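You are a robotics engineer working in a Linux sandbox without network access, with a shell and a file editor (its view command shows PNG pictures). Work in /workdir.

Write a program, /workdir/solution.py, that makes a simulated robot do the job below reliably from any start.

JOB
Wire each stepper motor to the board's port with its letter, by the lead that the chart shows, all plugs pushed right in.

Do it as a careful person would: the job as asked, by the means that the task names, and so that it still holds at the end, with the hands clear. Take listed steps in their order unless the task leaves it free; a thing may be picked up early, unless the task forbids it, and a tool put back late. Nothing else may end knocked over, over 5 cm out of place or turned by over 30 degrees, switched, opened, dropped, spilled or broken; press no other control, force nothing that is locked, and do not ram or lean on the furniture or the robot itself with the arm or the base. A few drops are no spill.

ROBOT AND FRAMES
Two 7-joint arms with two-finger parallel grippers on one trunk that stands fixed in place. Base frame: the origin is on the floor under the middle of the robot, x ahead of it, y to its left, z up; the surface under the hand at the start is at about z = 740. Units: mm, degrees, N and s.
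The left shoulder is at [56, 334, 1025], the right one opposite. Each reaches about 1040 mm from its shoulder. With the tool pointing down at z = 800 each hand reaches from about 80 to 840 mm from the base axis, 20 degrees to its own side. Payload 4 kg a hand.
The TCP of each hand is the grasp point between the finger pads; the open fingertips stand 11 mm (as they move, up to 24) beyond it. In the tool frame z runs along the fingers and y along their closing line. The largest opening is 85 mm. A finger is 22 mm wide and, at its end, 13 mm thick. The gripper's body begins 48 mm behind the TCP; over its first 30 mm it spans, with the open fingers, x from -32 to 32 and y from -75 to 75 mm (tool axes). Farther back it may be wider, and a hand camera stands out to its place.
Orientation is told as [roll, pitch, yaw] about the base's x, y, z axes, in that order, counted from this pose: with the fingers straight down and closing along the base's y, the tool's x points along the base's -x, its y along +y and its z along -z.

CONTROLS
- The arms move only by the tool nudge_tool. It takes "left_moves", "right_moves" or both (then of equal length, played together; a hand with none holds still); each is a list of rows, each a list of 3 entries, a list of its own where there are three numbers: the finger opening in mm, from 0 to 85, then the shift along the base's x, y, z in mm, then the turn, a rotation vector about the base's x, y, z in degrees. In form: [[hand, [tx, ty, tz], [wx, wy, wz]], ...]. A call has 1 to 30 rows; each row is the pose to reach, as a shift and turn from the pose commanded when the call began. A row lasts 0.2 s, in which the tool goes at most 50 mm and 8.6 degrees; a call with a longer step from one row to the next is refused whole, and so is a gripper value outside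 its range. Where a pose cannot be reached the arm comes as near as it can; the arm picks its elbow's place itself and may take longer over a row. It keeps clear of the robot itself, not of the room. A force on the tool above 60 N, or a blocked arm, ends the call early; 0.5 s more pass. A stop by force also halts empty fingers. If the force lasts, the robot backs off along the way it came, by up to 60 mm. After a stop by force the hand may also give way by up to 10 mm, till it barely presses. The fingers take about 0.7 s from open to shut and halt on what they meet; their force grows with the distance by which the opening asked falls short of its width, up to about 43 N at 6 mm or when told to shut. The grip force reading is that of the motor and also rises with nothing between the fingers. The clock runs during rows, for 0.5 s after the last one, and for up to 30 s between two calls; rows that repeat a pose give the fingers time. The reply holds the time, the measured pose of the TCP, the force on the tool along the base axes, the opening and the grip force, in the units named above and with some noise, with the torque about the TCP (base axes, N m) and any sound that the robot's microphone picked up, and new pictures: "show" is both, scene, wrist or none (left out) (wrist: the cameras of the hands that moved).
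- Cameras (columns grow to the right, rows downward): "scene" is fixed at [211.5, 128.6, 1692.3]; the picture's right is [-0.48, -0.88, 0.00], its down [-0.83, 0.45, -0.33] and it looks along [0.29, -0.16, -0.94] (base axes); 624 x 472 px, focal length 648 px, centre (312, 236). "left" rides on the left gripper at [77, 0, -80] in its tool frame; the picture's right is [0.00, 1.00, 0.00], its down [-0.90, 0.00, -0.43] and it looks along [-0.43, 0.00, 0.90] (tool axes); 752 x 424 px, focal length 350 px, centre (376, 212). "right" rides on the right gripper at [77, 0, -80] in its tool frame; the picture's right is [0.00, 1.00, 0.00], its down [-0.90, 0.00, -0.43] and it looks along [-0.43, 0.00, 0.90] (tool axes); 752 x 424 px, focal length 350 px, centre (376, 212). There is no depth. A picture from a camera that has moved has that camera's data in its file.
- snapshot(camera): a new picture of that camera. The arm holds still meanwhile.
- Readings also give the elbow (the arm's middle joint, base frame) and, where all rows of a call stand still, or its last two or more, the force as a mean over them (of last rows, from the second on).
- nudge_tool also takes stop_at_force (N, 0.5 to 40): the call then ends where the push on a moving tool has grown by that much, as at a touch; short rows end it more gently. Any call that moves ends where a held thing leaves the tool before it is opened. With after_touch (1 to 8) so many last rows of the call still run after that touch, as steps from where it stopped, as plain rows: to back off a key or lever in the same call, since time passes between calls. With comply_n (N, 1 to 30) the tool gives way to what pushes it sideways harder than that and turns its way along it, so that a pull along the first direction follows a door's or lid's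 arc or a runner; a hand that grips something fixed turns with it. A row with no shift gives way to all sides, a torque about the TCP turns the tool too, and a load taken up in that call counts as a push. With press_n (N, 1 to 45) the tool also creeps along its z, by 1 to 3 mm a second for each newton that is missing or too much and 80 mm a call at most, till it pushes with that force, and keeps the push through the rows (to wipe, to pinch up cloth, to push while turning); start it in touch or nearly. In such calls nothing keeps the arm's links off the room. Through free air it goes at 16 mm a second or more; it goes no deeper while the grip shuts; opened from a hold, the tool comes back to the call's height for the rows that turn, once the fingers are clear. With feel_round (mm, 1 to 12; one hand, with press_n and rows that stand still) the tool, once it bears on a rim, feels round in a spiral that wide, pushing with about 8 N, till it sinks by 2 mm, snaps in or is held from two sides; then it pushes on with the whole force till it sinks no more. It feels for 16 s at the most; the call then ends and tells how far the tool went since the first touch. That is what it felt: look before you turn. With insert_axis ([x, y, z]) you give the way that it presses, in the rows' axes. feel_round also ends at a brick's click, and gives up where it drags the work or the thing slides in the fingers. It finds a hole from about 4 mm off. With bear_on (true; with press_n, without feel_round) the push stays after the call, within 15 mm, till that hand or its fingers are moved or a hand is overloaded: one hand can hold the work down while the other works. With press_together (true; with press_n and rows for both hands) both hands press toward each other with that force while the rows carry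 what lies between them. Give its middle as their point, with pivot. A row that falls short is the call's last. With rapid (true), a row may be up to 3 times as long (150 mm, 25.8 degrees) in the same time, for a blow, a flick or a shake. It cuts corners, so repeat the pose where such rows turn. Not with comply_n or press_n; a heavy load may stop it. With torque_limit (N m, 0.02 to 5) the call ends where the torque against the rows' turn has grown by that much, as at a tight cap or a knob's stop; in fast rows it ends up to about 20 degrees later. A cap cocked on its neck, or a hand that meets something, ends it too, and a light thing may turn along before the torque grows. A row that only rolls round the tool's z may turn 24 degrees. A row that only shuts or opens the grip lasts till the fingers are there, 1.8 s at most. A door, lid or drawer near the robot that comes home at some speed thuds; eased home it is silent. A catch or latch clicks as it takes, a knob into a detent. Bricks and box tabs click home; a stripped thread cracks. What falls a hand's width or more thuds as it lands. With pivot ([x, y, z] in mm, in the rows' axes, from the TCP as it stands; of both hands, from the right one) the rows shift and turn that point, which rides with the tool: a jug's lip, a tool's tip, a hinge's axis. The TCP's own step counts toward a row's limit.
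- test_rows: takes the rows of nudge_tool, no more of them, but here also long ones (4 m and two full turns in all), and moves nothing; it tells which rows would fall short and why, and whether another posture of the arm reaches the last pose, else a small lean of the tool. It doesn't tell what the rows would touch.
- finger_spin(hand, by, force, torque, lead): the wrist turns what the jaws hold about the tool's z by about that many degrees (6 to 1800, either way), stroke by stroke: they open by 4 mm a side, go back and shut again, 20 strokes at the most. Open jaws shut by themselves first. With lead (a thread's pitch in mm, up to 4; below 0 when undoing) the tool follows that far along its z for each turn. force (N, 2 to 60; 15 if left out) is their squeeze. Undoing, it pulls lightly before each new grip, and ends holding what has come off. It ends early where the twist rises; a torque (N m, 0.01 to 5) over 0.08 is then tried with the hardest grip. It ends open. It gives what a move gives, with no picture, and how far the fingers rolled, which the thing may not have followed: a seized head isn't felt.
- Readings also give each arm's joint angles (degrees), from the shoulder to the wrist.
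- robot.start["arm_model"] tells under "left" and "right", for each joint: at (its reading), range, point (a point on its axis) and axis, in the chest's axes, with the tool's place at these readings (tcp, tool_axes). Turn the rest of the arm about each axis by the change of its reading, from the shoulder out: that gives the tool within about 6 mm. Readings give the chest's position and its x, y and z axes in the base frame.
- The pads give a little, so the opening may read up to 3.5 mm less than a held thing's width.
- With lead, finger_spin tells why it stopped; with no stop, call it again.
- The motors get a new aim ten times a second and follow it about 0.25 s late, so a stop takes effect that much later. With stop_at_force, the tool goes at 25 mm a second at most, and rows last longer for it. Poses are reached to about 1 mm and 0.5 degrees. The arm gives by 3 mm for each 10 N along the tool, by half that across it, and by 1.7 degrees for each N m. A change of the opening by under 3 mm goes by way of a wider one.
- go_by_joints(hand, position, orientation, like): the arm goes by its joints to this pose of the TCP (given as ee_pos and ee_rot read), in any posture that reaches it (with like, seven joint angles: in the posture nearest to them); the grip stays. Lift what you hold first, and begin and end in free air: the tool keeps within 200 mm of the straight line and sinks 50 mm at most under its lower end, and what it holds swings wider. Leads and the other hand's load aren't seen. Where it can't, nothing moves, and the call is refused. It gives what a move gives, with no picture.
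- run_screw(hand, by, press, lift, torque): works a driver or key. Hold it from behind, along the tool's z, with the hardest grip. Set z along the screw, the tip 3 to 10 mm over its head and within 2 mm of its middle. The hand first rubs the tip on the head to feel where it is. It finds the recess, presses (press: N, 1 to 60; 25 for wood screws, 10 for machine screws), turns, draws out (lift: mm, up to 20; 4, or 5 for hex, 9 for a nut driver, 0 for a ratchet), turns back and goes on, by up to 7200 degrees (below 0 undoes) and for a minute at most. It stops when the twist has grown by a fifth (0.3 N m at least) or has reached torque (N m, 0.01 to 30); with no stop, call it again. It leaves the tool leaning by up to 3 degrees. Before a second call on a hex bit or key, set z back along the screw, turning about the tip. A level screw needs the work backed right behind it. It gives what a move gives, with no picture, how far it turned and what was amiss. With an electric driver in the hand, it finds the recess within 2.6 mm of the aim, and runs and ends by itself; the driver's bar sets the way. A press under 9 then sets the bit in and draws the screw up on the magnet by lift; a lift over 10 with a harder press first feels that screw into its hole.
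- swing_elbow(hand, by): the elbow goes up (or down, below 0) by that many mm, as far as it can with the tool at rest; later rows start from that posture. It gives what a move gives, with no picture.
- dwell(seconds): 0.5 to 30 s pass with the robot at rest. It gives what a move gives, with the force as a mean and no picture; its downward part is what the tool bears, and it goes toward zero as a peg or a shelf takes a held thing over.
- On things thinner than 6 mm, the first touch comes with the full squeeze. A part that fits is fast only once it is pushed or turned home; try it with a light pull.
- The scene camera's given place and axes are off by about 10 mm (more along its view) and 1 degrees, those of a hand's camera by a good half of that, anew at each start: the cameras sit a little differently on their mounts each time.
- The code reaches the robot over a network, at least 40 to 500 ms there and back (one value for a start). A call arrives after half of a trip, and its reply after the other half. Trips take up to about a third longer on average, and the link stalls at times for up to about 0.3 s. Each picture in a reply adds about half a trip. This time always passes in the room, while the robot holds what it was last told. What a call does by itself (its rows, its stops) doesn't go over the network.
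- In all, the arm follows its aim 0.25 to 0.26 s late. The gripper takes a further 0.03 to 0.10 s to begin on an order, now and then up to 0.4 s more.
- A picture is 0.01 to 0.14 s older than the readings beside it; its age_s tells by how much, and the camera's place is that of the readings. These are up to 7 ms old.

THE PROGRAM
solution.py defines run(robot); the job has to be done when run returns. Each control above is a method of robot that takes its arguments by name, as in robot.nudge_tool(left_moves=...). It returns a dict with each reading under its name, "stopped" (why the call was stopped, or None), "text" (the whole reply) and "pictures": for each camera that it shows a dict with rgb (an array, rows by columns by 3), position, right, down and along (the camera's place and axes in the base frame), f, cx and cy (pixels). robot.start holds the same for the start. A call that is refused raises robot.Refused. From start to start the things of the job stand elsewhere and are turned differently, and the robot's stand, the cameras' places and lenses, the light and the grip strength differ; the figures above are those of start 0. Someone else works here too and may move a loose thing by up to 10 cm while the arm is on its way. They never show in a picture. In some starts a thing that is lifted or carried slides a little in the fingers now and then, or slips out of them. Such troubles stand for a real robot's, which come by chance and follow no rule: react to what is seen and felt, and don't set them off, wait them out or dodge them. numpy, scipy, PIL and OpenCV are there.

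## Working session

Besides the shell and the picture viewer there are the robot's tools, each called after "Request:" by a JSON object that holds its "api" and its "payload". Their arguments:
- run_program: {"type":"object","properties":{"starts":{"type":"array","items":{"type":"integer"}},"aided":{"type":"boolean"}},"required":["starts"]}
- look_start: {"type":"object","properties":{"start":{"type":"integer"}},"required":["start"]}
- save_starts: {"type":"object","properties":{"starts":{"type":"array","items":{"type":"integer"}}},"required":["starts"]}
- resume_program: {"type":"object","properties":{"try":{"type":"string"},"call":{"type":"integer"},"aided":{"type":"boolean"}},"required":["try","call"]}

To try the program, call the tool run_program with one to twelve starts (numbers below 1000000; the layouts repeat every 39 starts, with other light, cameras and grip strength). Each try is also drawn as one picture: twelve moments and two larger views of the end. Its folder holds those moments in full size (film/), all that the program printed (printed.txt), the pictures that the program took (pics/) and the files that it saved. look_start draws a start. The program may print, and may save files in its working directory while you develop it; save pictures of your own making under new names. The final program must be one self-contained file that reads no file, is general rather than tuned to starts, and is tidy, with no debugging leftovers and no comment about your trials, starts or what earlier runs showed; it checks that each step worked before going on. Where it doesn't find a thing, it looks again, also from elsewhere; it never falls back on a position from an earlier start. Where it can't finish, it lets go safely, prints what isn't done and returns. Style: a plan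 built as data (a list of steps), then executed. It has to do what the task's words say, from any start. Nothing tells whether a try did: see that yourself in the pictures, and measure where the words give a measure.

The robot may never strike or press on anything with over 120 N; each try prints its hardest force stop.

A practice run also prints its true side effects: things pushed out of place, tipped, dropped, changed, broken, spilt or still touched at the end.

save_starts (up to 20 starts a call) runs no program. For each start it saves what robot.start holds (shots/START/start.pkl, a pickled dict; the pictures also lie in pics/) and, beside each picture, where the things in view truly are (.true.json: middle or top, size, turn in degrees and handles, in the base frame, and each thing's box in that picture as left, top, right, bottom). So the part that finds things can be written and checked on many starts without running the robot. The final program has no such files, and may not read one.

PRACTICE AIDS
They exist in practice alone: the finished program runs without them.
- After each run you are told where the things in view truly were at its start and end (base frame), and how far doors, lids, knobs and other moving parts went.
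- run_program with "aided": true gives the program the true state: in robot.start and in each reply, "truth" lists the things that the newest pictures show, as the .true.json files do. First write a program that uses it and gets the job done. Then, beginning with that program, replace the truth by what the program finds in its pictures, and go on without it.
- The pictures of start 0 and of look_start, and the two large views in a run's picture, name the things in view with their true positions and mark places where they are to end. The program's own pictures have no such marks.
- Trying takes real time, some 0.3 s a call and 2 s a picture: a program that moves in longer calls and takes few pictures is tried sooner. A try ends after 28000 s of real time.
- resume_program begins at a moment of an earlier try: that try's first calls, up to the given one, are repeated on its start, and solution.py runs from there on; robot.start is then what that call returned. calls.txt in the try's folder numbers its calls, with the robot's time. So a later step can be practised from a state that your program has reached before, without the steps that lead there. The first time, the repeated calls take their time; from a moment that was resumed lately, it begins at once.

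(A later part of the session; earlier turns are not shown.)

```bash
cd /workdir; cat src/d_fit.py src/e_leads.py
```

```text
# ---------------------------------------------------------------- fitting shapes to the edges in pictures

def expected_edges(picture, model, pose, margin):
    """The model's edge points that the picture should show: points, pixels, normals and the step in colour."""
    view = pose.inverse() @ picture.pose
    pixels = picture.project(model.points, view)
    keep = picture.inside(pixels, margin) & (view.local(model.points)[:, 2] > 30)
    keep[keep] = model.cast(view.p, model.points[keep] - view.p)[0] > 0.997
    points, pixels, owners = model.points[keep], pixels[keep], model.owners[keep]
    along = picture.project(points + model.tangents[keep], view) - pixels
    normals = along[:, ::-1] * (1, -1) / np.maximum(np.linalg.norm(along, axis=1, keepdims=True), 1e-6)
    shades, faces = [], []
    for offset in (-0.8, 0.8, -2.0, 2.0):
        _, box, axis = model.cast(view.p, picture.rays(pixels + offset * normals, view))
        light = np.where(abs(pose.R[2, axis]) > 0.7, 1.0, 0.55)
        shades.append(np.where(box[:, None] >= 0, model.shade[box] * light[:, None], 0.8 * np.array(SHADES["bench"])))
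        faces.append(np.where(box >= 0, box * 3 + axis, -1))
    steps = shades[1] - shades[0]
    keep = (faces[0] == faces[2]) & (faces[1] == faces[3]) & ((faces[0] // 3 == owners) | (faces[1] // 3 == owners))
    keep &= np.linalg.norm(steps, axis=1) > 55
    return points[keep], pixels[keep], normals[keep], steps[keep]


def step_strength(change, steps):
    """How well changes of colour (point, place, channel) agree with each point's expected step."""
    agree = np.einsum("nkc,nc->nk", change, steps / np.linalg.norm(steps, axis=1, keepdims=True))
    return agree - 0.5 * np.sqrt(np.maximum(np.square(change).sum(-1) - agree ** 2, 0))


def match_edges(picture, model, pose, reach, search=0, in_hand=False):
    """Finds the model's edges within `reach` pixels, after the best common shift of up to `search` pixels.

    Returns the model's points, the edges' normals, the pixels found, and how many were looked for.
    """
    points, pixels, normals, steps = expected_edges(picture, model, pose, reach + 4)
    if not in_hand:
        free = np.min([sample(picture.open_view, pixels + k * normals) for k in (-reach, 0, reach)], 0) > 0.5
        points, pixels, normals, steps = points[free], pixels[free], normals[free], steps[free]
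    if len(points) == 0:
        return points, normals, pixels, 0
    if search:
        shifts = np.array(list(itertools.product(np.arange(-search, search + 0.1, 1.5), repeat=2)))
        some = slice(None, None, len(points) // 400 + 1)
        at, across = pixels[some, None] + shifts, 1.5 * normals[some, None]
        change = sample(picture.rgb, at + across) - sample(picture.rgb, at - across)
        pixels = pixels + shifts[np.clip(step_strength(change, steps[some]), -10, 50).sum(0).argmax()]
    offsets = np.arange(-reach - 1.0, reach + 1.01, 0.5)
    line = pixels[:, None] + offsets[:, None] * normals[:, None]
    profile = sum(sample(picture.rgb, line + s * normals[:, None, ::-1] * (1, -1)) for s in (-1, 0, 1)) / 3
    slope = step_strength(profile[:, 2:] - profile[:, :-2], steps)
    peaks = (slope[:, 1:-1] >= slope[:, :-2]) & (slope[:, 1:-1] > slope[:, 2:])
    nearness = np.exp(-0.5 * (offsets[2:-2] / (1.2 * reach)) ** 2)
    best, row = (slope[:, 1:-1] * peaks * nearness).argmax(1), np.arange(len(points))
    a, b, c = slope[row, best], slope[row, best + 1], slope[row, best + 2]
    shift = offsets[best + 2] + 0.25 * (a - c) / np.minimum(a - 2 * b + c, -1e-6)
    good = peaks[row, best] & (b > np.maximum(0.05 * np.linalg.norm(steps, axis=1), 4.0))
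    return points[good], normals[good], (pixels + shift[:, None] * normals)[good], len(points)


def edge_errors(picture, pose, match):
    points, normals, found, _ = match
    return ((picture.project(pose(points)) - found) * normals).sum(1)


def agreement(picture, pose, match):
    """The share of the edges looked for that lie where the pose puts them."""
    return float(np.sum(abs(edge_errors(picture, pose, match)) < 1.0)) / max(match[3], 12)


def solve(errors, start, prior):
    """Robust least squares on pixel errors, with a Gaussian prior given as its scaled residuals."""
    def residuals(x):
        e = errors(x)
        return np.r_[0.7 * np.sign(e) * np.sqrt(np.log1p((e / 0.7) ** 2)), prior(x)]
    return least_squares(residuals, start, diff_step=None, max_nfev=15).x


def fit_pose(pictures, model, pose, spread, search=0, in_hand=False):
    """Refines a thing's pose, trusted to `spread` along and about its own axes; also each picture's agreement."""
    x, spread = np.zeros(6), np.asarray(spread, float)
    for reach in (3, 2, 2):
        matches = [match_edges(p, model, pose.nudged(x), reach, search, in_hand) for p in pictures]
        x = solve(lambda x: np.concatenate([edge_errors(p, pose.nudged(x), m) for p, m in zip(pictures, matches)]),
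                  x, lambda x: x / spread)
        search = 0
    return pose.nudged(x), [agreement(p, pose.nudged(x), m) for p, m in zip(pictures, matches)]


def spot_rig(pictures, centre, extent, cell, yaws):
    """Rough pose of the rig in the pictures' frame, from its plan view of wood, orange and circuit board."""
    xs, ys = (np.arange(c - extent, c + extent, cell) for c in centre)
    grid = np.stack(np.meshgrid(xs, ys, [22.0], indexing="ij"), -1)[:, :, 0]
    seen = sum(sample(np.dstack([p.masks[k] for k in ("wood", "orange", "circuit")]), p.project(grid)) for p in pictures)
    seen = np.sqrt(cv2.GaussianBlur(seen, (0, 0), 1.0))
    half = int(290 / cell)
    span = np.arange(-half, half + 1) * cell
    around = np.stack(np.meshgrid(span, span, [0.0], indexing="ij"), -1)[:, :, 0]
    best = (-1.0, None)
    for yaw in yaws:
        x, y, _ = np.moveaxis(flat_pose(0, 0, 0, yaw).local(around), -1, 0)
        plank = (abs(x) < 240) & (y > -4) & (y < 98)
        circuit = (abs(x) < 81) & (y > 10) & (y < 92)
        mounts = (abs(abs(abs(x) - 160) - 35) < 26) & (y > 5) & (y < 58)
        plan = np.dstack([plank & ~circuit & ~mounts, mounts, circuit]).astype(np.float32)
        margin = (abs(x) < 270) & (y > -35) & (y < 130)
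        plan -= margin[..., None] * plan.sum((0, 1)) / margin.sum()
        match = cv2.matchTemplate(seen, plan, cv2.TM_CCORR) / np.square(plan).sum()
        i, j = np.unravel_index(match.argmax(), match.shape)
        if match[i, j] > best[0]:
            best = (float(match[i, j]), flat_pose(xs[i + half], ys[j + half], 0, yaw))
    return best


def calibrate(sight, pictures):
    """Fits the rig's pose and the camera's mounting to the pictures, of which the last is new; their agreements."""
    for reach, search in ((5, 21), (5, 0), (3, 0), (2, 0)):
        rig = sight.rig
        matches = [match_edges(p, RIG, Pose(), reach, search if p is pictures[-1] else 0) for p in pictures]

        def errors(x):
            sight.rig, sight.mount = rig @ flat_pose(x[0], x[1], 0, x[2]), x[3:]
            return np.concatenate([edge_errors(p, Pose(), m) for p, m in zip(pictures, matches)]) / (reach / 2)

        errors(solve(errors, np.r_[0, 0, 0, sight.mount], lambda x: x[3:] / (5, 5, 7, 0.6, 0.6, 0.6)))
    return [agreement(p, Pose(), m) for p, m in zip(pictures, matches)]


# ---------------------------------------------------------------- finding the leads

TRACE_STEP = 8.0


@dataclass
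class Plug:
    colour: str
    pose: Pose
    score: float                # 0 where it is only supposed from its cable's end
    cable: np.ndarray = None    # points along its half of the lead, from the boot on

    @property
    def yaw(self):
        """Its heading, counted so that turning it to 90 never takes the wrist past its stop."""
        return wrap(heading(self.pose.R[:, 0]) - 90) + 90

    @property
    def roll(self):
        """0 where it lies flat, 90 where it lies on its side."""
        return float(np.degrees(np.arctan2(abs(self.pose.R[2, 1]), abs(self.pose.R[2, 2]))))

    @property
    def socket(self):
        """The socket that it is in, right in or not."""
        x, y, z = self.pose.p
        index = int(np.argmin(abs(np.array(SOCKET_X) - x)))
        is_in = abs(x - SOCKET_X[index]) < 5 and abs(z - SOCKET_Z) < 6 and -24 < y < -6 and abs(self.yaw - 90) < 20
        return index if is_in and self.score else None

    @property
    def is_home(self):
        return self.socket is not None and self.pose.p[1] > SEATED_Y - 1.5

    def body_points(self):
        return self.pose(list(itertools.product(np.linspace(-10, 18, 8), (-5.5, 0, 5.5), (-4.5, 4.5))))


def overhang(points):
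    """How far points lie beyond the bench's edge; below zero on the bench."""
    return (BENCH_CORNER - points[..., :2]).max(-1)


def plug_seeds(picture, colour):
    """Pixels where a patch of the colour, over the work area, is too wide to be a cable."""
    mask = cv2.morphologyEx(picture.masks[colour].astype(np.uint8), cv2.MORPH_CLOSE, np.ones((3, 3), np.uint8))
    width = cv2.GaussianBlur(cv2.distanceTransform(mask, cv2.DIST_L2, 5), (0, 0), 1.5)
    rows, columns = np.nonzero((width >= cv2.dilate(width, np.ones((9, 9), np.uint8))) & (width > 1.5))
    pixels = np.stack([columns, rows], 1).astype(float)
    places = picture.on_level(pixels, 10.0)
    half_width = width[rows, columns] * picture.pose.local(places)[:, 2] / picture.f
    keep = (half_width > 3.2) & (half_width < 20) & (overhang(places) < 25) & (places[:, 0] < 460) & (places[:, 1] < 110)
    return pixels[keep][np.argsort(-half_width[keep])][:8]


def plug_likeness(pictures, colour, places, yaws):
    """How much the pictures look like a level plug at each place (rows) with each yaw (columns)."""
    parts = ((colour, 1.0, list(itertools.product((-9, -4.5, 0, 4.5, 9), (-4.5, 0, 4.5), (6,))) + [(-7, 0, -3), (7, 0, -3)]),
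             (colour, -0.6, list(itertools.product((-8, 0, 8), (-13, 13), (0,))) + [(18, -4, 0), (18, 4, 0)]),
             ("white", 0.4, list(itertools.product((15.5, 18), (-1.5, 1.5), (2,)))),
             ("black", 0.4, [(-15.5, 0, 1.5), (-18, 0, 1.5)]))
    turns = np.array([turn((0, 0, yaw)) for yaw in yaws])
    score = 0.0
    for name, weight, points in parts:
        spots = places[:, None, None] + np.einsum("aij,nj->ani", turns, np.array(points, float))
        score = score + weight * evidence(pictures, [p.masks[name] for p in pictures], spots, 0.3).mean(-1)
    return score


def search_plug(pictures, colour, centres, radius):
    """The likeliest level pose of a plug near any of some places, and its likeness."""
    for step, yaws in ((radius / 2, np.arange(0, 360, 15.0)), (1.0, np.arange(-12, 12.1, 4.0))):
        if step == 1.0:
            yaws, offsets = yaws + yaw, itertools.product(np.arange(-3, 3.1), np.arange(-3, 3.1), (-4, -2, 0, 2, 4))
        else:
            offsets = itertools.product(step * np.arange(-2, 3), step * np.arange(-2, 3), (0,))
        places = (centres[:, None] + np.array(list(offsets))).reshape(-1, 3)
        places = np.unique(np.maximum(places, (-np.inf, -np.inf, PLUG_HALF[2])), axis=0)
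        score = plug_likeness(pictures, colour, places, yaws) - 0.002 * places[:, 2:]
        i, j = np.unravel_index(score.argmax(), score.shape)
        centres, yaw = places[i:i + 1], yaws[j]
    return flat_pose(*centres[0], yaw), float(score[i, j])


def fit_plug(pictures, colour, level):
    """A plug's pose from a rough level one: in a socket, flat or on its side."""
    socket = Plug(colour, level, 1.0).socket
    if socket is not None:
        in_line = flat_pose(SOCKET_X[socket], level.p[1], SOCKET_Z, 90)
        return fit_pose(pictures, PLUGS[colour], in_line, (3, 0.3, 0.1, 1, 1, 3))[0]
    fits = [fit_pose(pictures, PLUGS[colour], level.nudged((0, 0, 0, roll, 0, 0)), (3, 3, 3, 5, 5, 5)) for roll in (0, 90)]
    return fits[int(np.mean(fits[1][1]) > np.mean(fits[0][1]) + 0.03)][0]


def find_plugs(pictures, colour):
    """Both plugs of one colour, or none."""
    found = []
    for picture in pictures:
        for pixel in plug_seeds(picture, colour):
            if any(s > 1.2 and np.linalg.norm(picture.project(p.p) - pixel) < 12 for p, s in found):
                continue
            centres = np.array([picture.on_level(pixel, z) for z in (6.5, 13, 20, 27, 34, SOCKET_Z, 47, 56)])
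            found.append(search_plug(pictures, colour, centres, 5.0))
    plugs = []
    for level, score in sorted(found, key=lambda f: -f[1]):
        apart = all(np.linalg.norm(level.p - p.pose.p) > 16 for p in plugs)
        on_plain_bench = overhang(level.p) < -15 and (level.p[1] < 0 or abs(level.p[0]) > 245)
        if score > (0.85 if on_plain_bench else 1.4) and apart and len(plugs) < 2:
            plugs.append(Plug(colour, fit_plug(pictures, colour, level), score))
    for plug in plugs:
        plug.cable = trace_cable(pictures, plug, CABLE_LENGTH / len(plugs))
    if len(plugs) == 1:
        line, middle = plugs[0].cable, len(plugs[0].cable) // 2
        end = flat_pose(*line[-1, :2], PLUG_HALF[2], heading(line[-1] - line[-3])).nudged((-BOOT_END, 0, 0, 0, 0, 0))
        plugs[0].cable = line[:middle + 1]
        plugs.append(Plug(colour, end, 0.0, line[:middle - 1:-1]))
    return plugs


def trace_cable(pictures, plug, length):
    """Follows a cable in space from a plug's boot, by a beam search over smooth curves."""
    layers = [cv2.GaussianBlur(p.masks[plug.colour], (0, 0), 1.6) for p in pictures]
    paths, scores = plug.pose([(BOOT_END, 0, 0)])[None], np.zeros(1)
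    back = -plug.pose.R[:, 0]
    angles = np.array([[np.arctan2(back[1], back[0]), np.arcsin(back[2])]])
    bends = np.radians(list(itertools.product((-22, -14, -8, -3, 0, 3, 8, 14, 22), (-8, 0, 8))))
    for _ in range(int(np.ceil(length / TRACE_STEP))):
        parent = np.repeat(np.arange(len(paths)), len(bends))
        bend = np.tile(bends, (len(paths), 1))
        yaw, pitch = (angles[parent] + bend).T
        last = paths[parent, -1]
        pitch = np.maximum(pitch, np.arcsin(np.clip((CABLE_RADIUS - last[:, 2]) / TRACE_STEP, -1, 1)))
        ahead = last + TRACE_STEP * np.stack([np.cos(yaw) * np.cos(pitch), np.sin(yaw) * np.cos(pitch), np.sin(pitch)], 1)
        seen = evidence(pictures, layers, np.stack([ahead, (ahead + last) / 2]), 0.3).mean(0)
        score = scores[parent] + seen - 1.2 * bend[:, 0] ** 2 - 2.5 * bend[:, 1] ** 2 - 0.003 * ahead[:, 2]
        order = np.argsort(-score)
        cells = np.round(np.c_[ahead / (1.5, 1.5, 2.5), yaw / 0.12][order]).astype(int)
        order = order[np.sort(np.unique(cells, axis=0, return_index=True)[1])[:150]]
        paths = np.concatenate([paths[parent[order]], ahead[order, None]], 1)
        scores, angles = score[order], np.stack([yaw, pitch], 1)[order]
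    return paths[0]


def densely(points, count=4):
    at = np.arange((len(points) - 1) * count + 1) / count
    return np.stack([np.interp(at, np.arange(len(points)), points[:, k]) for k in range(3)], 1)


def lead_points(plugs):
    """Points, each good for a cable's radius, that fill the given plugs and their cables."""
    return np.concatenate([np.zeros((0, 3))] + [part for p in plugs for part in (densely(p.cable), p.body_points())])


def lies_under(pictures, lower, upper):
    """Whether the lead with the plugs `lower` passes under the one with the plugs `upper` more than over it."""
    votes = 0.0
    for a, b in itertools.product(lower, upper):
        mine, other = (densely(np.r_[p.pose([(15, 0, 0), (0, 0, 0)]), p.cable], 6) for p in (a, b))
        gaps = np.linalg.norm(mine[:, None, :2] - other[None, :, :2], axis=2)
        spots = mine[gaps.min(1) < 1.5]
        if len(spots):
            shown = [evidence(pictures, [p.masks[q.colour] for p in pictures], spots, 0.0).mean() for q in (a, b)]
            votes += shown[1] - shown[0]
    return votes > 0.15
```

```bash
cd /workdir; cat src/f_read.py src/g_arm.py
```

```text
# ---------------------------------------------------------------- reading the labels and the chart

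LETTERS = "XYZE"
STROKES = {
    "X": (((-1, -1), (1, 1)), ((-1, 1), (1, -1))),
    "Y": (((-1, 1), (0, -0.15), (1, 1)), ((0, -0.15), (0, -1))),
    "Z": (((-0.9, 1), (0.9, 1), (-0.9, -1), (0.9, -1)),),
    "E": (((0.85, 1), (-0.8, 1), (-0.8, -1), (0.85, -1)), ((-0.8, 0), (0.75, 0))),
}
LEGEND_Z = 76.0
CHART_SLOPE = 58.0


@lru_cache
def letter_template(letter):
    """The letter, dark on light and 24 pixels high."""
    image = np.full((31, 29), 255, np.uint8)
    for stroke in STROKES[letter]:
        cv2.polylines(image, [np.round(np.array(stroke) * (8.5, -10.5) + (14, 15)).astype(np.int32)], False, 0, 3)
    return cv2.GaussianBlur(image.astype(np.float32), (0, 0), 1.8)


def letter_scores(pictures, centre, right, up, height):
    """How like each letter the print at a place is, as a mean that favours the pictures that show it large."""
    total, weight = np.zeros(len(LETTERS)), 1e-3
    across, down = np.meshgrid(np.arange(-18, 19) * height / 24, np.arange(-19, 20) * height / 24)
    points = np.asarray(centre, float) + across[..., None] * right - down[..., None] * up
    for picture in pictures:
        pixels = picture.project(points)
        facing = (picture.pose.p - centre) @ np.cross(right, up) > 0
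        if facing and sample(picture.open_view, pixels).min() > 0.5:
            patch = sample(picture.rgb, pixels).mean(-1)
            size = cv2.contourArea(pixels[[0, 0, -1, -1], [0, -1, -1, 0]].astype(np.float32))
            total += size * np.array([cv2.matchTemplate(patch, letter_template(c), cv2.TM_CCOEFF_NORMED).max() for c in LETTERS])
            weight += size
    return total / weight


def assign_letters(places, scores):
    """Which place bears which letter, given each place's scores; None unless the reading is plain."""
    scores = np.array(scores)
    orders = sorted(itertools.permutations(range(len(LETTERS))), key=lambda o: -scores[range(len(o)), o].sum())
    best, second = (scores[range(len(order)), order] for order in orders[:2])
    trace("   letters", orders[0], best.round(2), round(best.sum() - second.sum(), 2))  #DBG
    if best.min() < 0.4 or best.sum() - second.sum() < 0.1:
        return None
    return {LETTERS[k]: place for k, place in zip(orders[0], places)}


def read_motors(pictures):
    """The socket of each letter's motor, from the labels on the motors' fronts."""
    right = np.array([1.0, 0, 0])
    return assign_letters(MOTORS, [letter_scores(pictures, (SOCKET_X[k], 11.9, 58), right, UP, 11.5) for k in MOTORS])


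def read_ports(pictures):
    """The socket of each letter's port, from the labels on top of the ports."""
    right, up = np.eye(3)[:2]
    return assign_letters(PORTS, [letter_scores(pictures, (SOCKET_X[k], 8.2, 48.9), right, up, 9.2) for k in PORTS])


def find_swatch(picture, colour):
    """The legend's square of a colour: the lowest such square on the chart behind the rig."""
    _, _, stats, centres = cv2.connectedComponentsWithStats(picture.masks[colour].astype(np.uint8))
    squares = []
    for (_, _, wide, high, area), pixel in zip(stats[1:], centres[1:]):
        place = picture.on_level(pixel, LEGEND_Z)
        side = np.sqrt(area) * picture.pose.local(place)[2] / picture.f
        if 110 < place[1] < 330 and 12 < side < 22 and area > 0.6 * max(wide, high) ** 2:
            squares.append(place)
    return min(squares, key=lambda place: place[1], default=None)


def read_chart(pictures):
    """The colour of each letter's lead, from the letter that follows each swatch in the chart's legend."""
    readings = {colour: [np.zeros(len(LETTERS))] for colour in COLOURS}
    for picture in pictures:
        swatches = {c: place for c in COLOURS if (place := find_swatch(picture, c)) is not None}
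        if len(swatches) < 2:
            continue
        right = unit(max(swatches.values(), key=lambda s: s[0]) - min(swatches.values(), key=lambda s: s[0]))
        up = turn(CHART_SLOPE * right) @ np.cross(UP, right)
        for colour, place in swatches.items():
            readings[colour].append(letter_scores([picture], place + 17 * right, right, up, 10.4))
    return assign_letters(COLOURS, [max(readings[colour], key=max) for colour in COLOURS])


# ---------------------------------------------------------------- moving the arm

WORKING_POSTURE = [0, 45, -40, 60, -150, -80, 0]    # the wrist bent backward, so that it can roll both ways
REACH = (275.0, 718.0)                              # from the shoulder to the wrist
ROWS_A_CALL = 28


class Setback(Exception):
    """A step did not do what it should."""


class Outdated(Exception):
    """The leads no longer lie as the plan took them to."""


def tool_turn(yaw, lean=0.0, roll=0.0):
    """Fingers down and the camera behind them as seen along `yaw`; the hand leans back, and to the right."""
    return Rotation.from_euler("xyz", (roll, -lean, yaw), degrees=True).as_matrix() @ TOOL_DOWN


def stated_pose(reading, hand):
    roll, pitch, yaw = reading[hand + "_ee_rot"]
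    return Pose(reading[hand + "_ee_pos"], tool_turn(yaw, -pitch, roll))


def in_steps(start, way, step, swing=8.0):
    """Poses along straight lines through the way's poses, at most `step` mm and `swing` degrees apart."""
    poses = []
    for last, pose in zip([start] + way, way):
        distance, angle = last.gap(pose)
        count = int(max(distance / step, angle / swing)) + 1
        poses += [last.toward(pose, k / count) for k in range(1, count + 1)]
    return poses


def as_rows(start, poses, opening):
    return [[float(opening), (p.p - start.p).tolist(), turn_of(p.R @ start.R.T).tolist()] for p in poses]


class Arm:
    """The right arm and its camera.  Poses are those of the TCP in the rig frame."""

    def __init__(self, robot):
        self.robot, self.reading, self.sight = robot, robot.start, Sight()
        self.opening, self.sounds, self.first_pictures = 85.0, [], dict(robot.start["pictures"])
        self.chest = Pose(robot.start["chest position"], np.transpose(robot.start["chest axes"]))

    @property
    def pose(self):
        return self.sight.rig.inverse() @ stated_pose(self.reading, "right")

    @property
    def width(self):
        return self.reading["right_opening"]

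    @property
    def in_posture(self):
        joints = self.reading["right_joint angles"]
        return abs(joints[4]) > 80 and joints[5] < 0

    def note(self, reading):
        """Takes in a reply; whether its call ran to the end."""
        self.reading = reading
        self.sounds += [line for line in reading["text"].lower().splitlines() if line.startswith("heard")]
        debug_call(self)  #DBG
        return not reading["stopped"]

    def heard(self, sound):
        return any(sound in line for line in self.sounds)

    def reaches(self, pose, margin=0.0):
        wrist = (self.sight.rig @ pose)((0, 0, -WRIST_BEHIND_TCP))
        return REACH[0] + margin < np.linalg.norm(wrist - self.chest((56, -334, 0))) < REACH[1] - margin

    def can_follow(self, way):
        start = stated_pose(self.reading, "right")
        poses = in_steps(start, [self.sight.rig @ pose for pose in way], 600, 100)
        return "every row is in reach" in self.robot.test_rows(right_moves=as_rows(start, poses, self.opening))["text"]

    def move(self, way, step=45.0, opening=None, settle=0, show=False, **options):
        """Goes through the poses, then stands for `settle` rows; whether nothing stopped it."""
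        self.opening = self.opening if opening is None else opening
        start = stated_pose(self.reading, "right")
        poses = in_steps(start, [self.sight.rig @ pose for pose in way], step)
        poses += poses[-1:] * settle
        while poses:
            part, poses = poses[:ROWS_A_CALL], poses[ROWS_A_CALL:]
            shown = {"show": "wrist"} if show and not poses else {}
            if not self.note(self.robot.nudge_tool(right_moves=as_rows(start, part, self.opening), **shown, **options)):
                return False
            start = part[-1]
        return True

    def go(self, way, **options):
        """A move that has to arrive."""
        if not self.move(way, **options):
            raise Setback(f"the arm stopped on its way ({self.reading['stopped']})")
        distance, angle = self.pose.gap(way[-1])
        if distance > 8 or angle > 4:
            raise Setback("the arm fell short of its aim")

    def look(self, way, holding=False, **options):
        """Goes along the way and takes a picture at its end."""
        self.go(way, settle=2, show=True, **options)
        return Picture(self.reading["pictures"]["right"], self.sight, self.opening, holding)

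    def take_posture(self, pose):
        """Goes to a pose in free air by the joints, into the posture for the work."""
        aim = self.sight.rig @ pose
        angles = Rotation.from_matrix(aim.R @ TOOL_DOWN).as_euler("xyz", degrees=True)
        try:
            self.note(self.robot.go_by_joints(hand="right", position=aim.p.tolist(), orientation=angles.tolist(),
                                              like=WORKING_POSTURE))
        except self.robot.Refused as refusal:
            raise Setback(f"the arm cannot take its posture ({refusal})")

    def viewpoint(self, eye, yaw, lean):
        """The pose that puts the camera at `eye`, drawn back toward the shoulder as far as the reach asks."""
        R = tool_turn(yaw, lean)
        pose = Pose(np.asarray(eye, float) - R @ CAMERA_IN_TOOL.p, R)
        outward = self.sight.rig.R.T @ unit((self.sight.rig(pose.p) - self.chest((56, -334, 0))) * (1, 1, 0))
        shifts = sorted(np.arange(-200, 201, 10.0), key=abs)
        return next((p for p in (pose.shifted(s * outward) for s in shifts) if self.reaches(p, 10)), pose)

    def park_other_hand(self):
        """Swings the left hand out to its own side, clear of the right arm and of its camera's view."""
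        start = stated_pose(self.reading, "left")
        way = [start.shifted((0, 0, max(0, 1120 - start.p[2]))), Pose((380, 420, 1160), tool_turn(40)),
               Pose((170, 640, 1160), tool_turn(80))]
        self.note(self.robot.nudge_tool(left_moves=as_rows(start, in_steps(start, way, 48), 85)))
        if stated_pose(self.reading, "left").gap(way[-1])[0] > 60:
            raise Setback("the left hand did not get out of the way")
```

```bash
cd /workdir; cat src/h_grasp.py
```

```text
# ---------------------------------------------------------------- choosing grasps and ways

CARRY_Z = 62.0
HOVER = 42.0
STAND_OFF_Y = -34.0
WRIST_YAWS = (-68, 248)
ON_SIDE = 50.0
FREE_AREA = np.array([(-250, -205), (275, -75)])    # corners of where a plug is easy to take
KEEP_OUT = [((327, -135, -9), (700, 30, 22), "bench", ""), ((360, -135, -9), (700, 30, 175), "bench", "")] \
    + [((-700, 118 + 0.6 * z, -9), (700, 500, z + 45), "bench", "") for z in range(0, 270, 45)]


@dataclass
class Scene:
    """The leads as last seen."""
    pictures: list
    plugs: list

    def of(self, colour):
        return [plug for plug in self.plugs if plug.colour == colour]

    def other_end(self, plug):
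        return next((other for other in self.of(plug.colour) if other is not plug), None)

    def wired(self):
        """The plugs of the leads that are in at both ends."""
        return [plug for plug in self.plugs if all(end.socket is not None for end in self.of(plug.colour))]

    def without_loose_leads(self, but):
        return Scene(self.pictures, self.wired() + self.of(but))

    @cached_property
    def crossings(self):
        """The pairs of colours of which the first lead lies under the second."""
        return {(a, b) for a, b in itertools.permutations(COLOURS, 2) if lies_under(self.pictures, self.of(a), self.of(b))}

    @cached_property
    def fixed(self):
        """What the hand must not touch: the rig, the plugs in it, and the bench's space beside and behind it."""
        seated = [block(SOCKET_X[plug.socket], 7.5, -38, 0, 33, 47, "black") for plug in self.plugs if plug.is_home]
        return Model([box[:3] + ("",) for box in rig_boxes()] + KEEP_OUT + seated)

    def around(self, plug, own):
        """Points of all the leads but this plug's half of one, and the given points of that."""
        points = np.r_[lead_points([other for other in self.plugs if other is not plug]), own]
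        points[points[:, 2] < 5.0, 2] = CABLE_RADIUS
        return points


@dataclass
class Grasp:
    plug: Plug
    pose: Pose          # of the TCP as the fingers shut
    opening: float      # on the way down
    cost: float
    along: float = 0.0  # how far behind the plug it takes the cable; 0 for the plug itself

    @property
    def spot(self):
        return self.pose((0, 0, finger_reach(15)))

    def above(self, height):
        return self.pose.nudged((0, 0, -height, 0, 0, 0))


def pose_over(point, R, opening, floor):
    """The TCP with the tool's axis through the point and the fingertips' lowest corner at `floor`."""
    lowest = 11 * abs(R[2, 0]) + (opening / 2 + 9) * abs(R[2, 1])
    depth = (floor + lowest - point[2]) / R[2, 2]
    return Pose(point + (depth - finger_reach(15)) * R[:, 2], R)


def finger_room(pose, opening, points):
    """How far the points of leads stay outside the space that the fingers pass through."""
    q = pose.local(points)
    q = q[q[:, 2] < finger_reach(15) + CABLE_RADIUS + 0.3]
    beside = abs(q[:, 1]) - opening / 2 - np.interp(finger_reach(15) - q[:, 2], (0, 8), (9, 13))
    return float(np.maximum(abs(q[:, 0]) - 11, beside).min(initial=50.0)) - CABLE_RADIUS


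def hand_clear(scene, poses, opening):
    return not any(scene.fixed.meets(pose(hand_points(opening)), 1.5) for pose in poses)


def workable(arm, scene, grasps):
    """Those of the grasps that are in reach and keep the hand clear of the rig, the best first."""
    for grasp in sorted(grasps, key=lambda g: g.cost):
        if arm.reaches(grasp.pose) and hand_clear(scene, [grasp.pose, grasp.above(HOVER)], grasp.opening):
            yield grasp


def plug_grasps(arm, scene, plug, backs=(3.5, 6.5), leans=(0, 8, 16, 24), turns=(0,)):
    """Grasps across a plug's body whose fingers miss the other leads, and whose pads both get a bite on it."""
    others, grasps = scene.around(plug, densely(plug.cable[7:])), []
    floors = {max(low, plug.pose.p[2] - 6.0) for low in (1.0, 4.8)}
    for about, lean, roll, back, floor, opening in itertools.product(turns, leans, (0, -9, 9), backs, floors, (24, 20)):
        yaw = wrap(plug.yaw + about - 90) + 90
        pose = pose_over(plug.pose((-back, 0, 0)), tool_turn(yaw, lean, roll), opening, floor)
        pads = [pose((11, side * PLUG_HALF[1], finger_reach(15)))[2] for side in (-1, 1)]
        bite, room = plug.pose.p[2] + PLUG_HALF[2] - max(pads), finger_room(pose, opening, others)
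        cost = abs(lean - 10) / 12 + abs(roll) / 4 + abs(back - 3.5) / 3 + (24 - opening) / 4 + about / 120 \
            + max(0, 10 - bite) / 2 + max(0, 4 - room)
        if plug.score and room > 0.5 and bite > 4.0 and WRIST_YAWS[0] < yaw < WRIST_YAWS[1]:
            grasps.append(Grasp(plug, pose, opening, cost))
    return workable(arm, scene, grasps)


def cable_grasps(arm, scene, plug):
    """Grasps of a plug's half of the cable where it lies low, with the fingertips on the bench."""
    others, line, grasps = scene.around(plug, plug.body_points()), densely(plug.cable, 2), []
    for k, about, lean, opening in itertools.product(range(1, len(line) - 2, 2), (0, 180), (0, 15, 30), (18, 11)):
        along, yaw = k * TRACE_STEP / 2, wrap(heading(line[k - 1] - line[k + 1]) + about - 90) + 90
        pose = pose_over(line[k], tool_turn(yaw, lean), opening, 0.0)
        room = finger_room(pose, opening, others)
        if line[k, 2] < 11 and room > -0.5 and WRIST_YAWS[0] < yaw < WRIST_YAWS[1]:
            cost = 1.5 + along / 40 + lean / 15 + abs(yaw - 90) / 200 + (18 - opening) / 5 + max(0, 5 - room) / 2
            grasps.append(Grasp(plug, pose, opening, cost, along))
    return workable(arm, scene, grasps)


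def held_pose(plug, grasp_pose):
    """The plug's pose in the tool frame once the pads have squared it up between them."""
    pose = grasp_pose.inverse() @ plug.pose
    ahead = unit(pose.R[:, 0] * (1, 0, 1))
    across = np.array([0, -np.sign(ahead[0]), 0])
    return Pose(pose.p * (1, 0, 1), np.stack([ahead, across, np.cross(ahead, across)], 1))


def before_socket(socket, grip, y, z=SOCKET_Z):
    """The TCP that holds the plug level and in line with a socket."""
    return flat_pose(SOCKET_X[socket], y, z, 90) @ grip.inverse()


def way_up_and_out(start, point):
    """Lifts a held point over the other leads and takes it out from the rig."""
    lifted = start.shifted((0, 0, CARRY_Z - point[2]))
    return [lifted, lifted.shifted((0, min(0, -45 - point[1]), 0))]


def way_to_socket(start, grip, socket):
    return way_up_and_out(start, start(grip.p)) + [before_socket(socket, grip, y, z) for y, z in
                                                   ((-66, CARRY_Z), (-46, 54), (STAND_OFF_Y, SOCKET_Z))]


def grasps_for_socket(arm, scene, plug, socket):
    """The grasps from which the plug can go straight into the socket, each with the whole way."""
    if plug.roll > 30:
        return
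    for grasp in plug_grasps(arm, scene, plug):
        grip = held_pose(plug, grasp.pose)
        way = [] if plug.socket == socket else way_to_socket(grasp.pose, grip, socket)
        way.append(before_socket(socket, grip, SEATED_Y + 2))
        if all(arm.reaches(pose) for pose in way) and hand_clear(scene, in_steps(way[0], way[1:3], 40, 20), 15):
            yield grasp, way


def beyond(points, area=FREE_AREA):
    return np.linalg.norm(points - np.clip(points, *area), axis=-1)


def nearest(spots, points):
    """How far each spot is from the nearest of the points, as seen from above."""
    return np.linalg.norm(spots[..., None, :2] - points[:, :2], axis=-1).min(-1, initial=999.0)


def stays_on_bench(scene, grasp, shifts):
    """For each shift of a held lead: whether the part that goes with the hand, or is pushed ahead, keeps off the edge."""
    points, held = lead_points(scene.of(grasp.plug.colour))[::3, :2], grasp.spot[:2]
    goes = (np.linalg.norm(points - held, axis=1) < 130) | (shifts @ (points - held).T > 0)
    moved = points + np.where(goes, 1.0, 0.3)[..., None] * shifts[:, None]
    return np.all(overhang(moved) < np.maximum(overhang(points) + 1, -25), 1)


def shifts_to_free(scene, plug, grasp, least):
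    """Level shifts of the held part of a lead that move its plug by `least` or more, to where it lies free.

    Held near by, the plug goes along with the hand; held from afar, it trails behind it.  The best few are given,
    with their costs.
    """
    shifts = np.array(list(itertools.product(np.arange(-160, 161, 20.0), repeat=2)))
    start, held, end = plug.pose.p[:2], grasp.spot[:2], scene.other_end(plug)
    along = grasp.along if grasp.plug is plug else CABLE_LENGTH - grasp.along
    span = start - held - shifts
    slack = np.linalg.norm(start - held) / np.maximum(np.linalg.norm(span, axis=1, keepdims=True), 1.0)
    stiff = np.clip(1.5 - along / 80, 0, 1)
    places = start + stiff * shifts - (1 - stiff) * span * np.maximum(0, 1 - slack)
    others = lead_points([p for p in scene.plugs if p.colour != plug.colour])[::2]
    passed = held + np.linspace(0, 1, 9)[:, None, None] * shifts
    costs = np.linalg.norm(shifts, axis=1) / 80 + beyond(places) / 6 + np.maximum(0, beyond(held + shifts) - 30) / 3 \
        + np.maximum(0, 45 - nearest(places, others)) / 6 + np.maximum(0, 28 - nearest(held + shifts, others)) / 15 \
        + 5.0 * (nearest(passed, lead_points(scene.wired())[::4]).min(0) < 13)
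    if end.socket is not None:
        anchor = np.array([SOCKET_X[end.socket], -70])
        tether = max(np.linalg.norm(held - anchor), CABLE_LENGTH - along - 85)
        costs += np.maximum(0, np.linalg.norm(held + shifts - anchor, axis=1) - tether) / 2
    elif grasp.plug is plug:
        onward = unit(end.pose.p[:2] - held)
        push = np.maximum(0, shifts @ onward)
        costs += push / 50 + np.maximum(0, beyond(end.pose.p[:2] + push[:, None] * onward) - max(beyond(end.pose.p[:2]), 20)) / 6
    useful = (np.linalg.norm(places - start, axis=1) >= least) & stays_on_bench(scene, grasp, shifts)
    return [(costs[k], np.r_[shifts[k], 0]) for k in np.argsort(costs) if useful[k]][:3]


def any_plug_grasps(arm, scene, plug):
    """A few grasps of a loose plug that only have to hold it, however it then sits in the fingers."""
    grasps = plug_grasps(arm, scene, plug, (3.5, 7, -2), (0, 10, 22, 34), (0, 180))
    return list(itertools.islice(grasps, 3 if plug.socket is None else 0))


def shifting_moves(arm, scene, plug):
    """Ways to take a lead by a plug or by its cable and lay it down elsewhere: cost, grasp, way."""
    for holder in scene.of(plug.colour):
        spots = {}
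        for grasp in cable_grasps(arm, scene, holder):
            spots.setdefault(grasp.along // 24, grasp)
        for grasp in list(spots.values()) + any_plug_grasps(arm, scene, holder):
            swing = turn((0, 0, np.clip(plug.yaw, -35, 215) - plug.yaw if holder is plug else 0))
            laid = Pose(grasp.spot + swing @ (grasp.pose.p - grasp.spot) + UP, swing @ grasp.pose.R)
            for cost, shift in shifts_to_free(scene, plug, grasp, 25):
                way = [laid.shifted(shift + (CARRY_Z - 15) * UP), laid.shifted(shift)]
                yield grasp.cost + cost + 3 * (holder is not plug), grasp, way


def rolling_moves(arm, scene, plug):
    """Ways to roll a lead that lies on its side over by one of its plugs, far enough to tip the other one too."""
    for holder in [end for end in scene.of(plug.colour) if end.roll > ON_SIDE]:
        for grasp, side in itertools.product(any_plug_grasps(arm, scene, holder), (-1, 1)):
            held, axis = grasp.pose.local(holder.pose.p), side * unit(holder.pose.R[:, 0] * (1, 1, 0))
            for cost, shift in shifts_to_free(scene, holder, grasp, 0):
                spot = np.r_[holder.pose.p[:2], 75.0] + shift
                way = [Pose(spot - R @ held, R) for R in (turn(angle * axis) @ grasp.pose.R for angle in (0, 74, 60))]
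                way.append(way[-1].shifted((1.5 - way[-1](hand_points(grasp.opening))[:, 2].min()) * UP))
                yield grasp.cost + cost - 3 * way[-1].R[1, 2], grasp, way


def moves_to_free(arm, scene, plug):
    """Moves after which the plug should be easy to take: grasps, each with its whole way, the best first."""
    for moves in (rolling_moves, shifting_moves):
        for cost, grasp, way in sorted(moves(arm, scene, plug), key=lambda move: move[0]):
            way = way_up_and_out(grasp.pose, grasp.spot) + way
            ends = way + [way[-1].nudged((0, 0, -50, 0, 0, 0))]
            if all(arm.reaches(pose) for pose in ends) and hand_clear(scene, in_steps(way[0], ends[1:], 40, 20), grasp.opening):
                trace("   option", round(cost, 2), round(grasp.cost, 2), grasp.plug is plug, grasp.along, debug_tool(grasp.pose), "->", debug_tool(way[-1]))  #DBG
                yield grasp, way


def rakes(arm, scene, plug):
    """Ways to draw a plug off the rig's plank: the shut fingers go down behind its cable and slide outward."""
    (x, y, _), grasps = plug.pose.p, []
    if plug.socket is not None or not -52 < y < 0 or abs(x) > 265:
        return
    points, line = lead_points(scene.plugs), densely(plug.cable, 2)
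    points[:, 2] = np.where(points[:, 2] < 6.0, CABLE_RADIUS, points[:, 2])
    for k, lean, behind in itertools.product(range(3, 30, 2), (12, 20, 30, 40), (7.0, 5.5, 4.0)):
        R, stretch = tool_turn(90, lean), line[k - 3:k + 4]
        pose = Pose(np.array([line[k, 0], stretch[:, 1].max() + behind, 0]) - R @ (11, 0, finger_reach(0)), R)
        room = finger_room(pose, 0, points)
        if line[k, 2] < 12 and room > -0.5 and np.ptp(stretch[:, 1]) < 14:
            grasps.append(Grasp(plug, pose, 0, abs(k - 7) / 10 + lean / 20 + max(0, 3 - room), k * TRACE_STEP / 2))
    for grasp in workable(arm, scene, grasps):
        way = [grasp.pose.shifted((0, -np.clip(y + 68, 30, 55), 0))]
        if arm.reaches(way[0]) and all(finger_room(pose, 0, lead_points(scene.wired())) > 0 for pose in in_steps(grasp.pose, way, 8)):
            yield grasp, way


def is_ready(arm, scene, plug, socket):
    """Whether the plug can be taken as it lies and go straight into the socket."""
    return any(grasps_for_socket(arm, scene, plug, socket))
```

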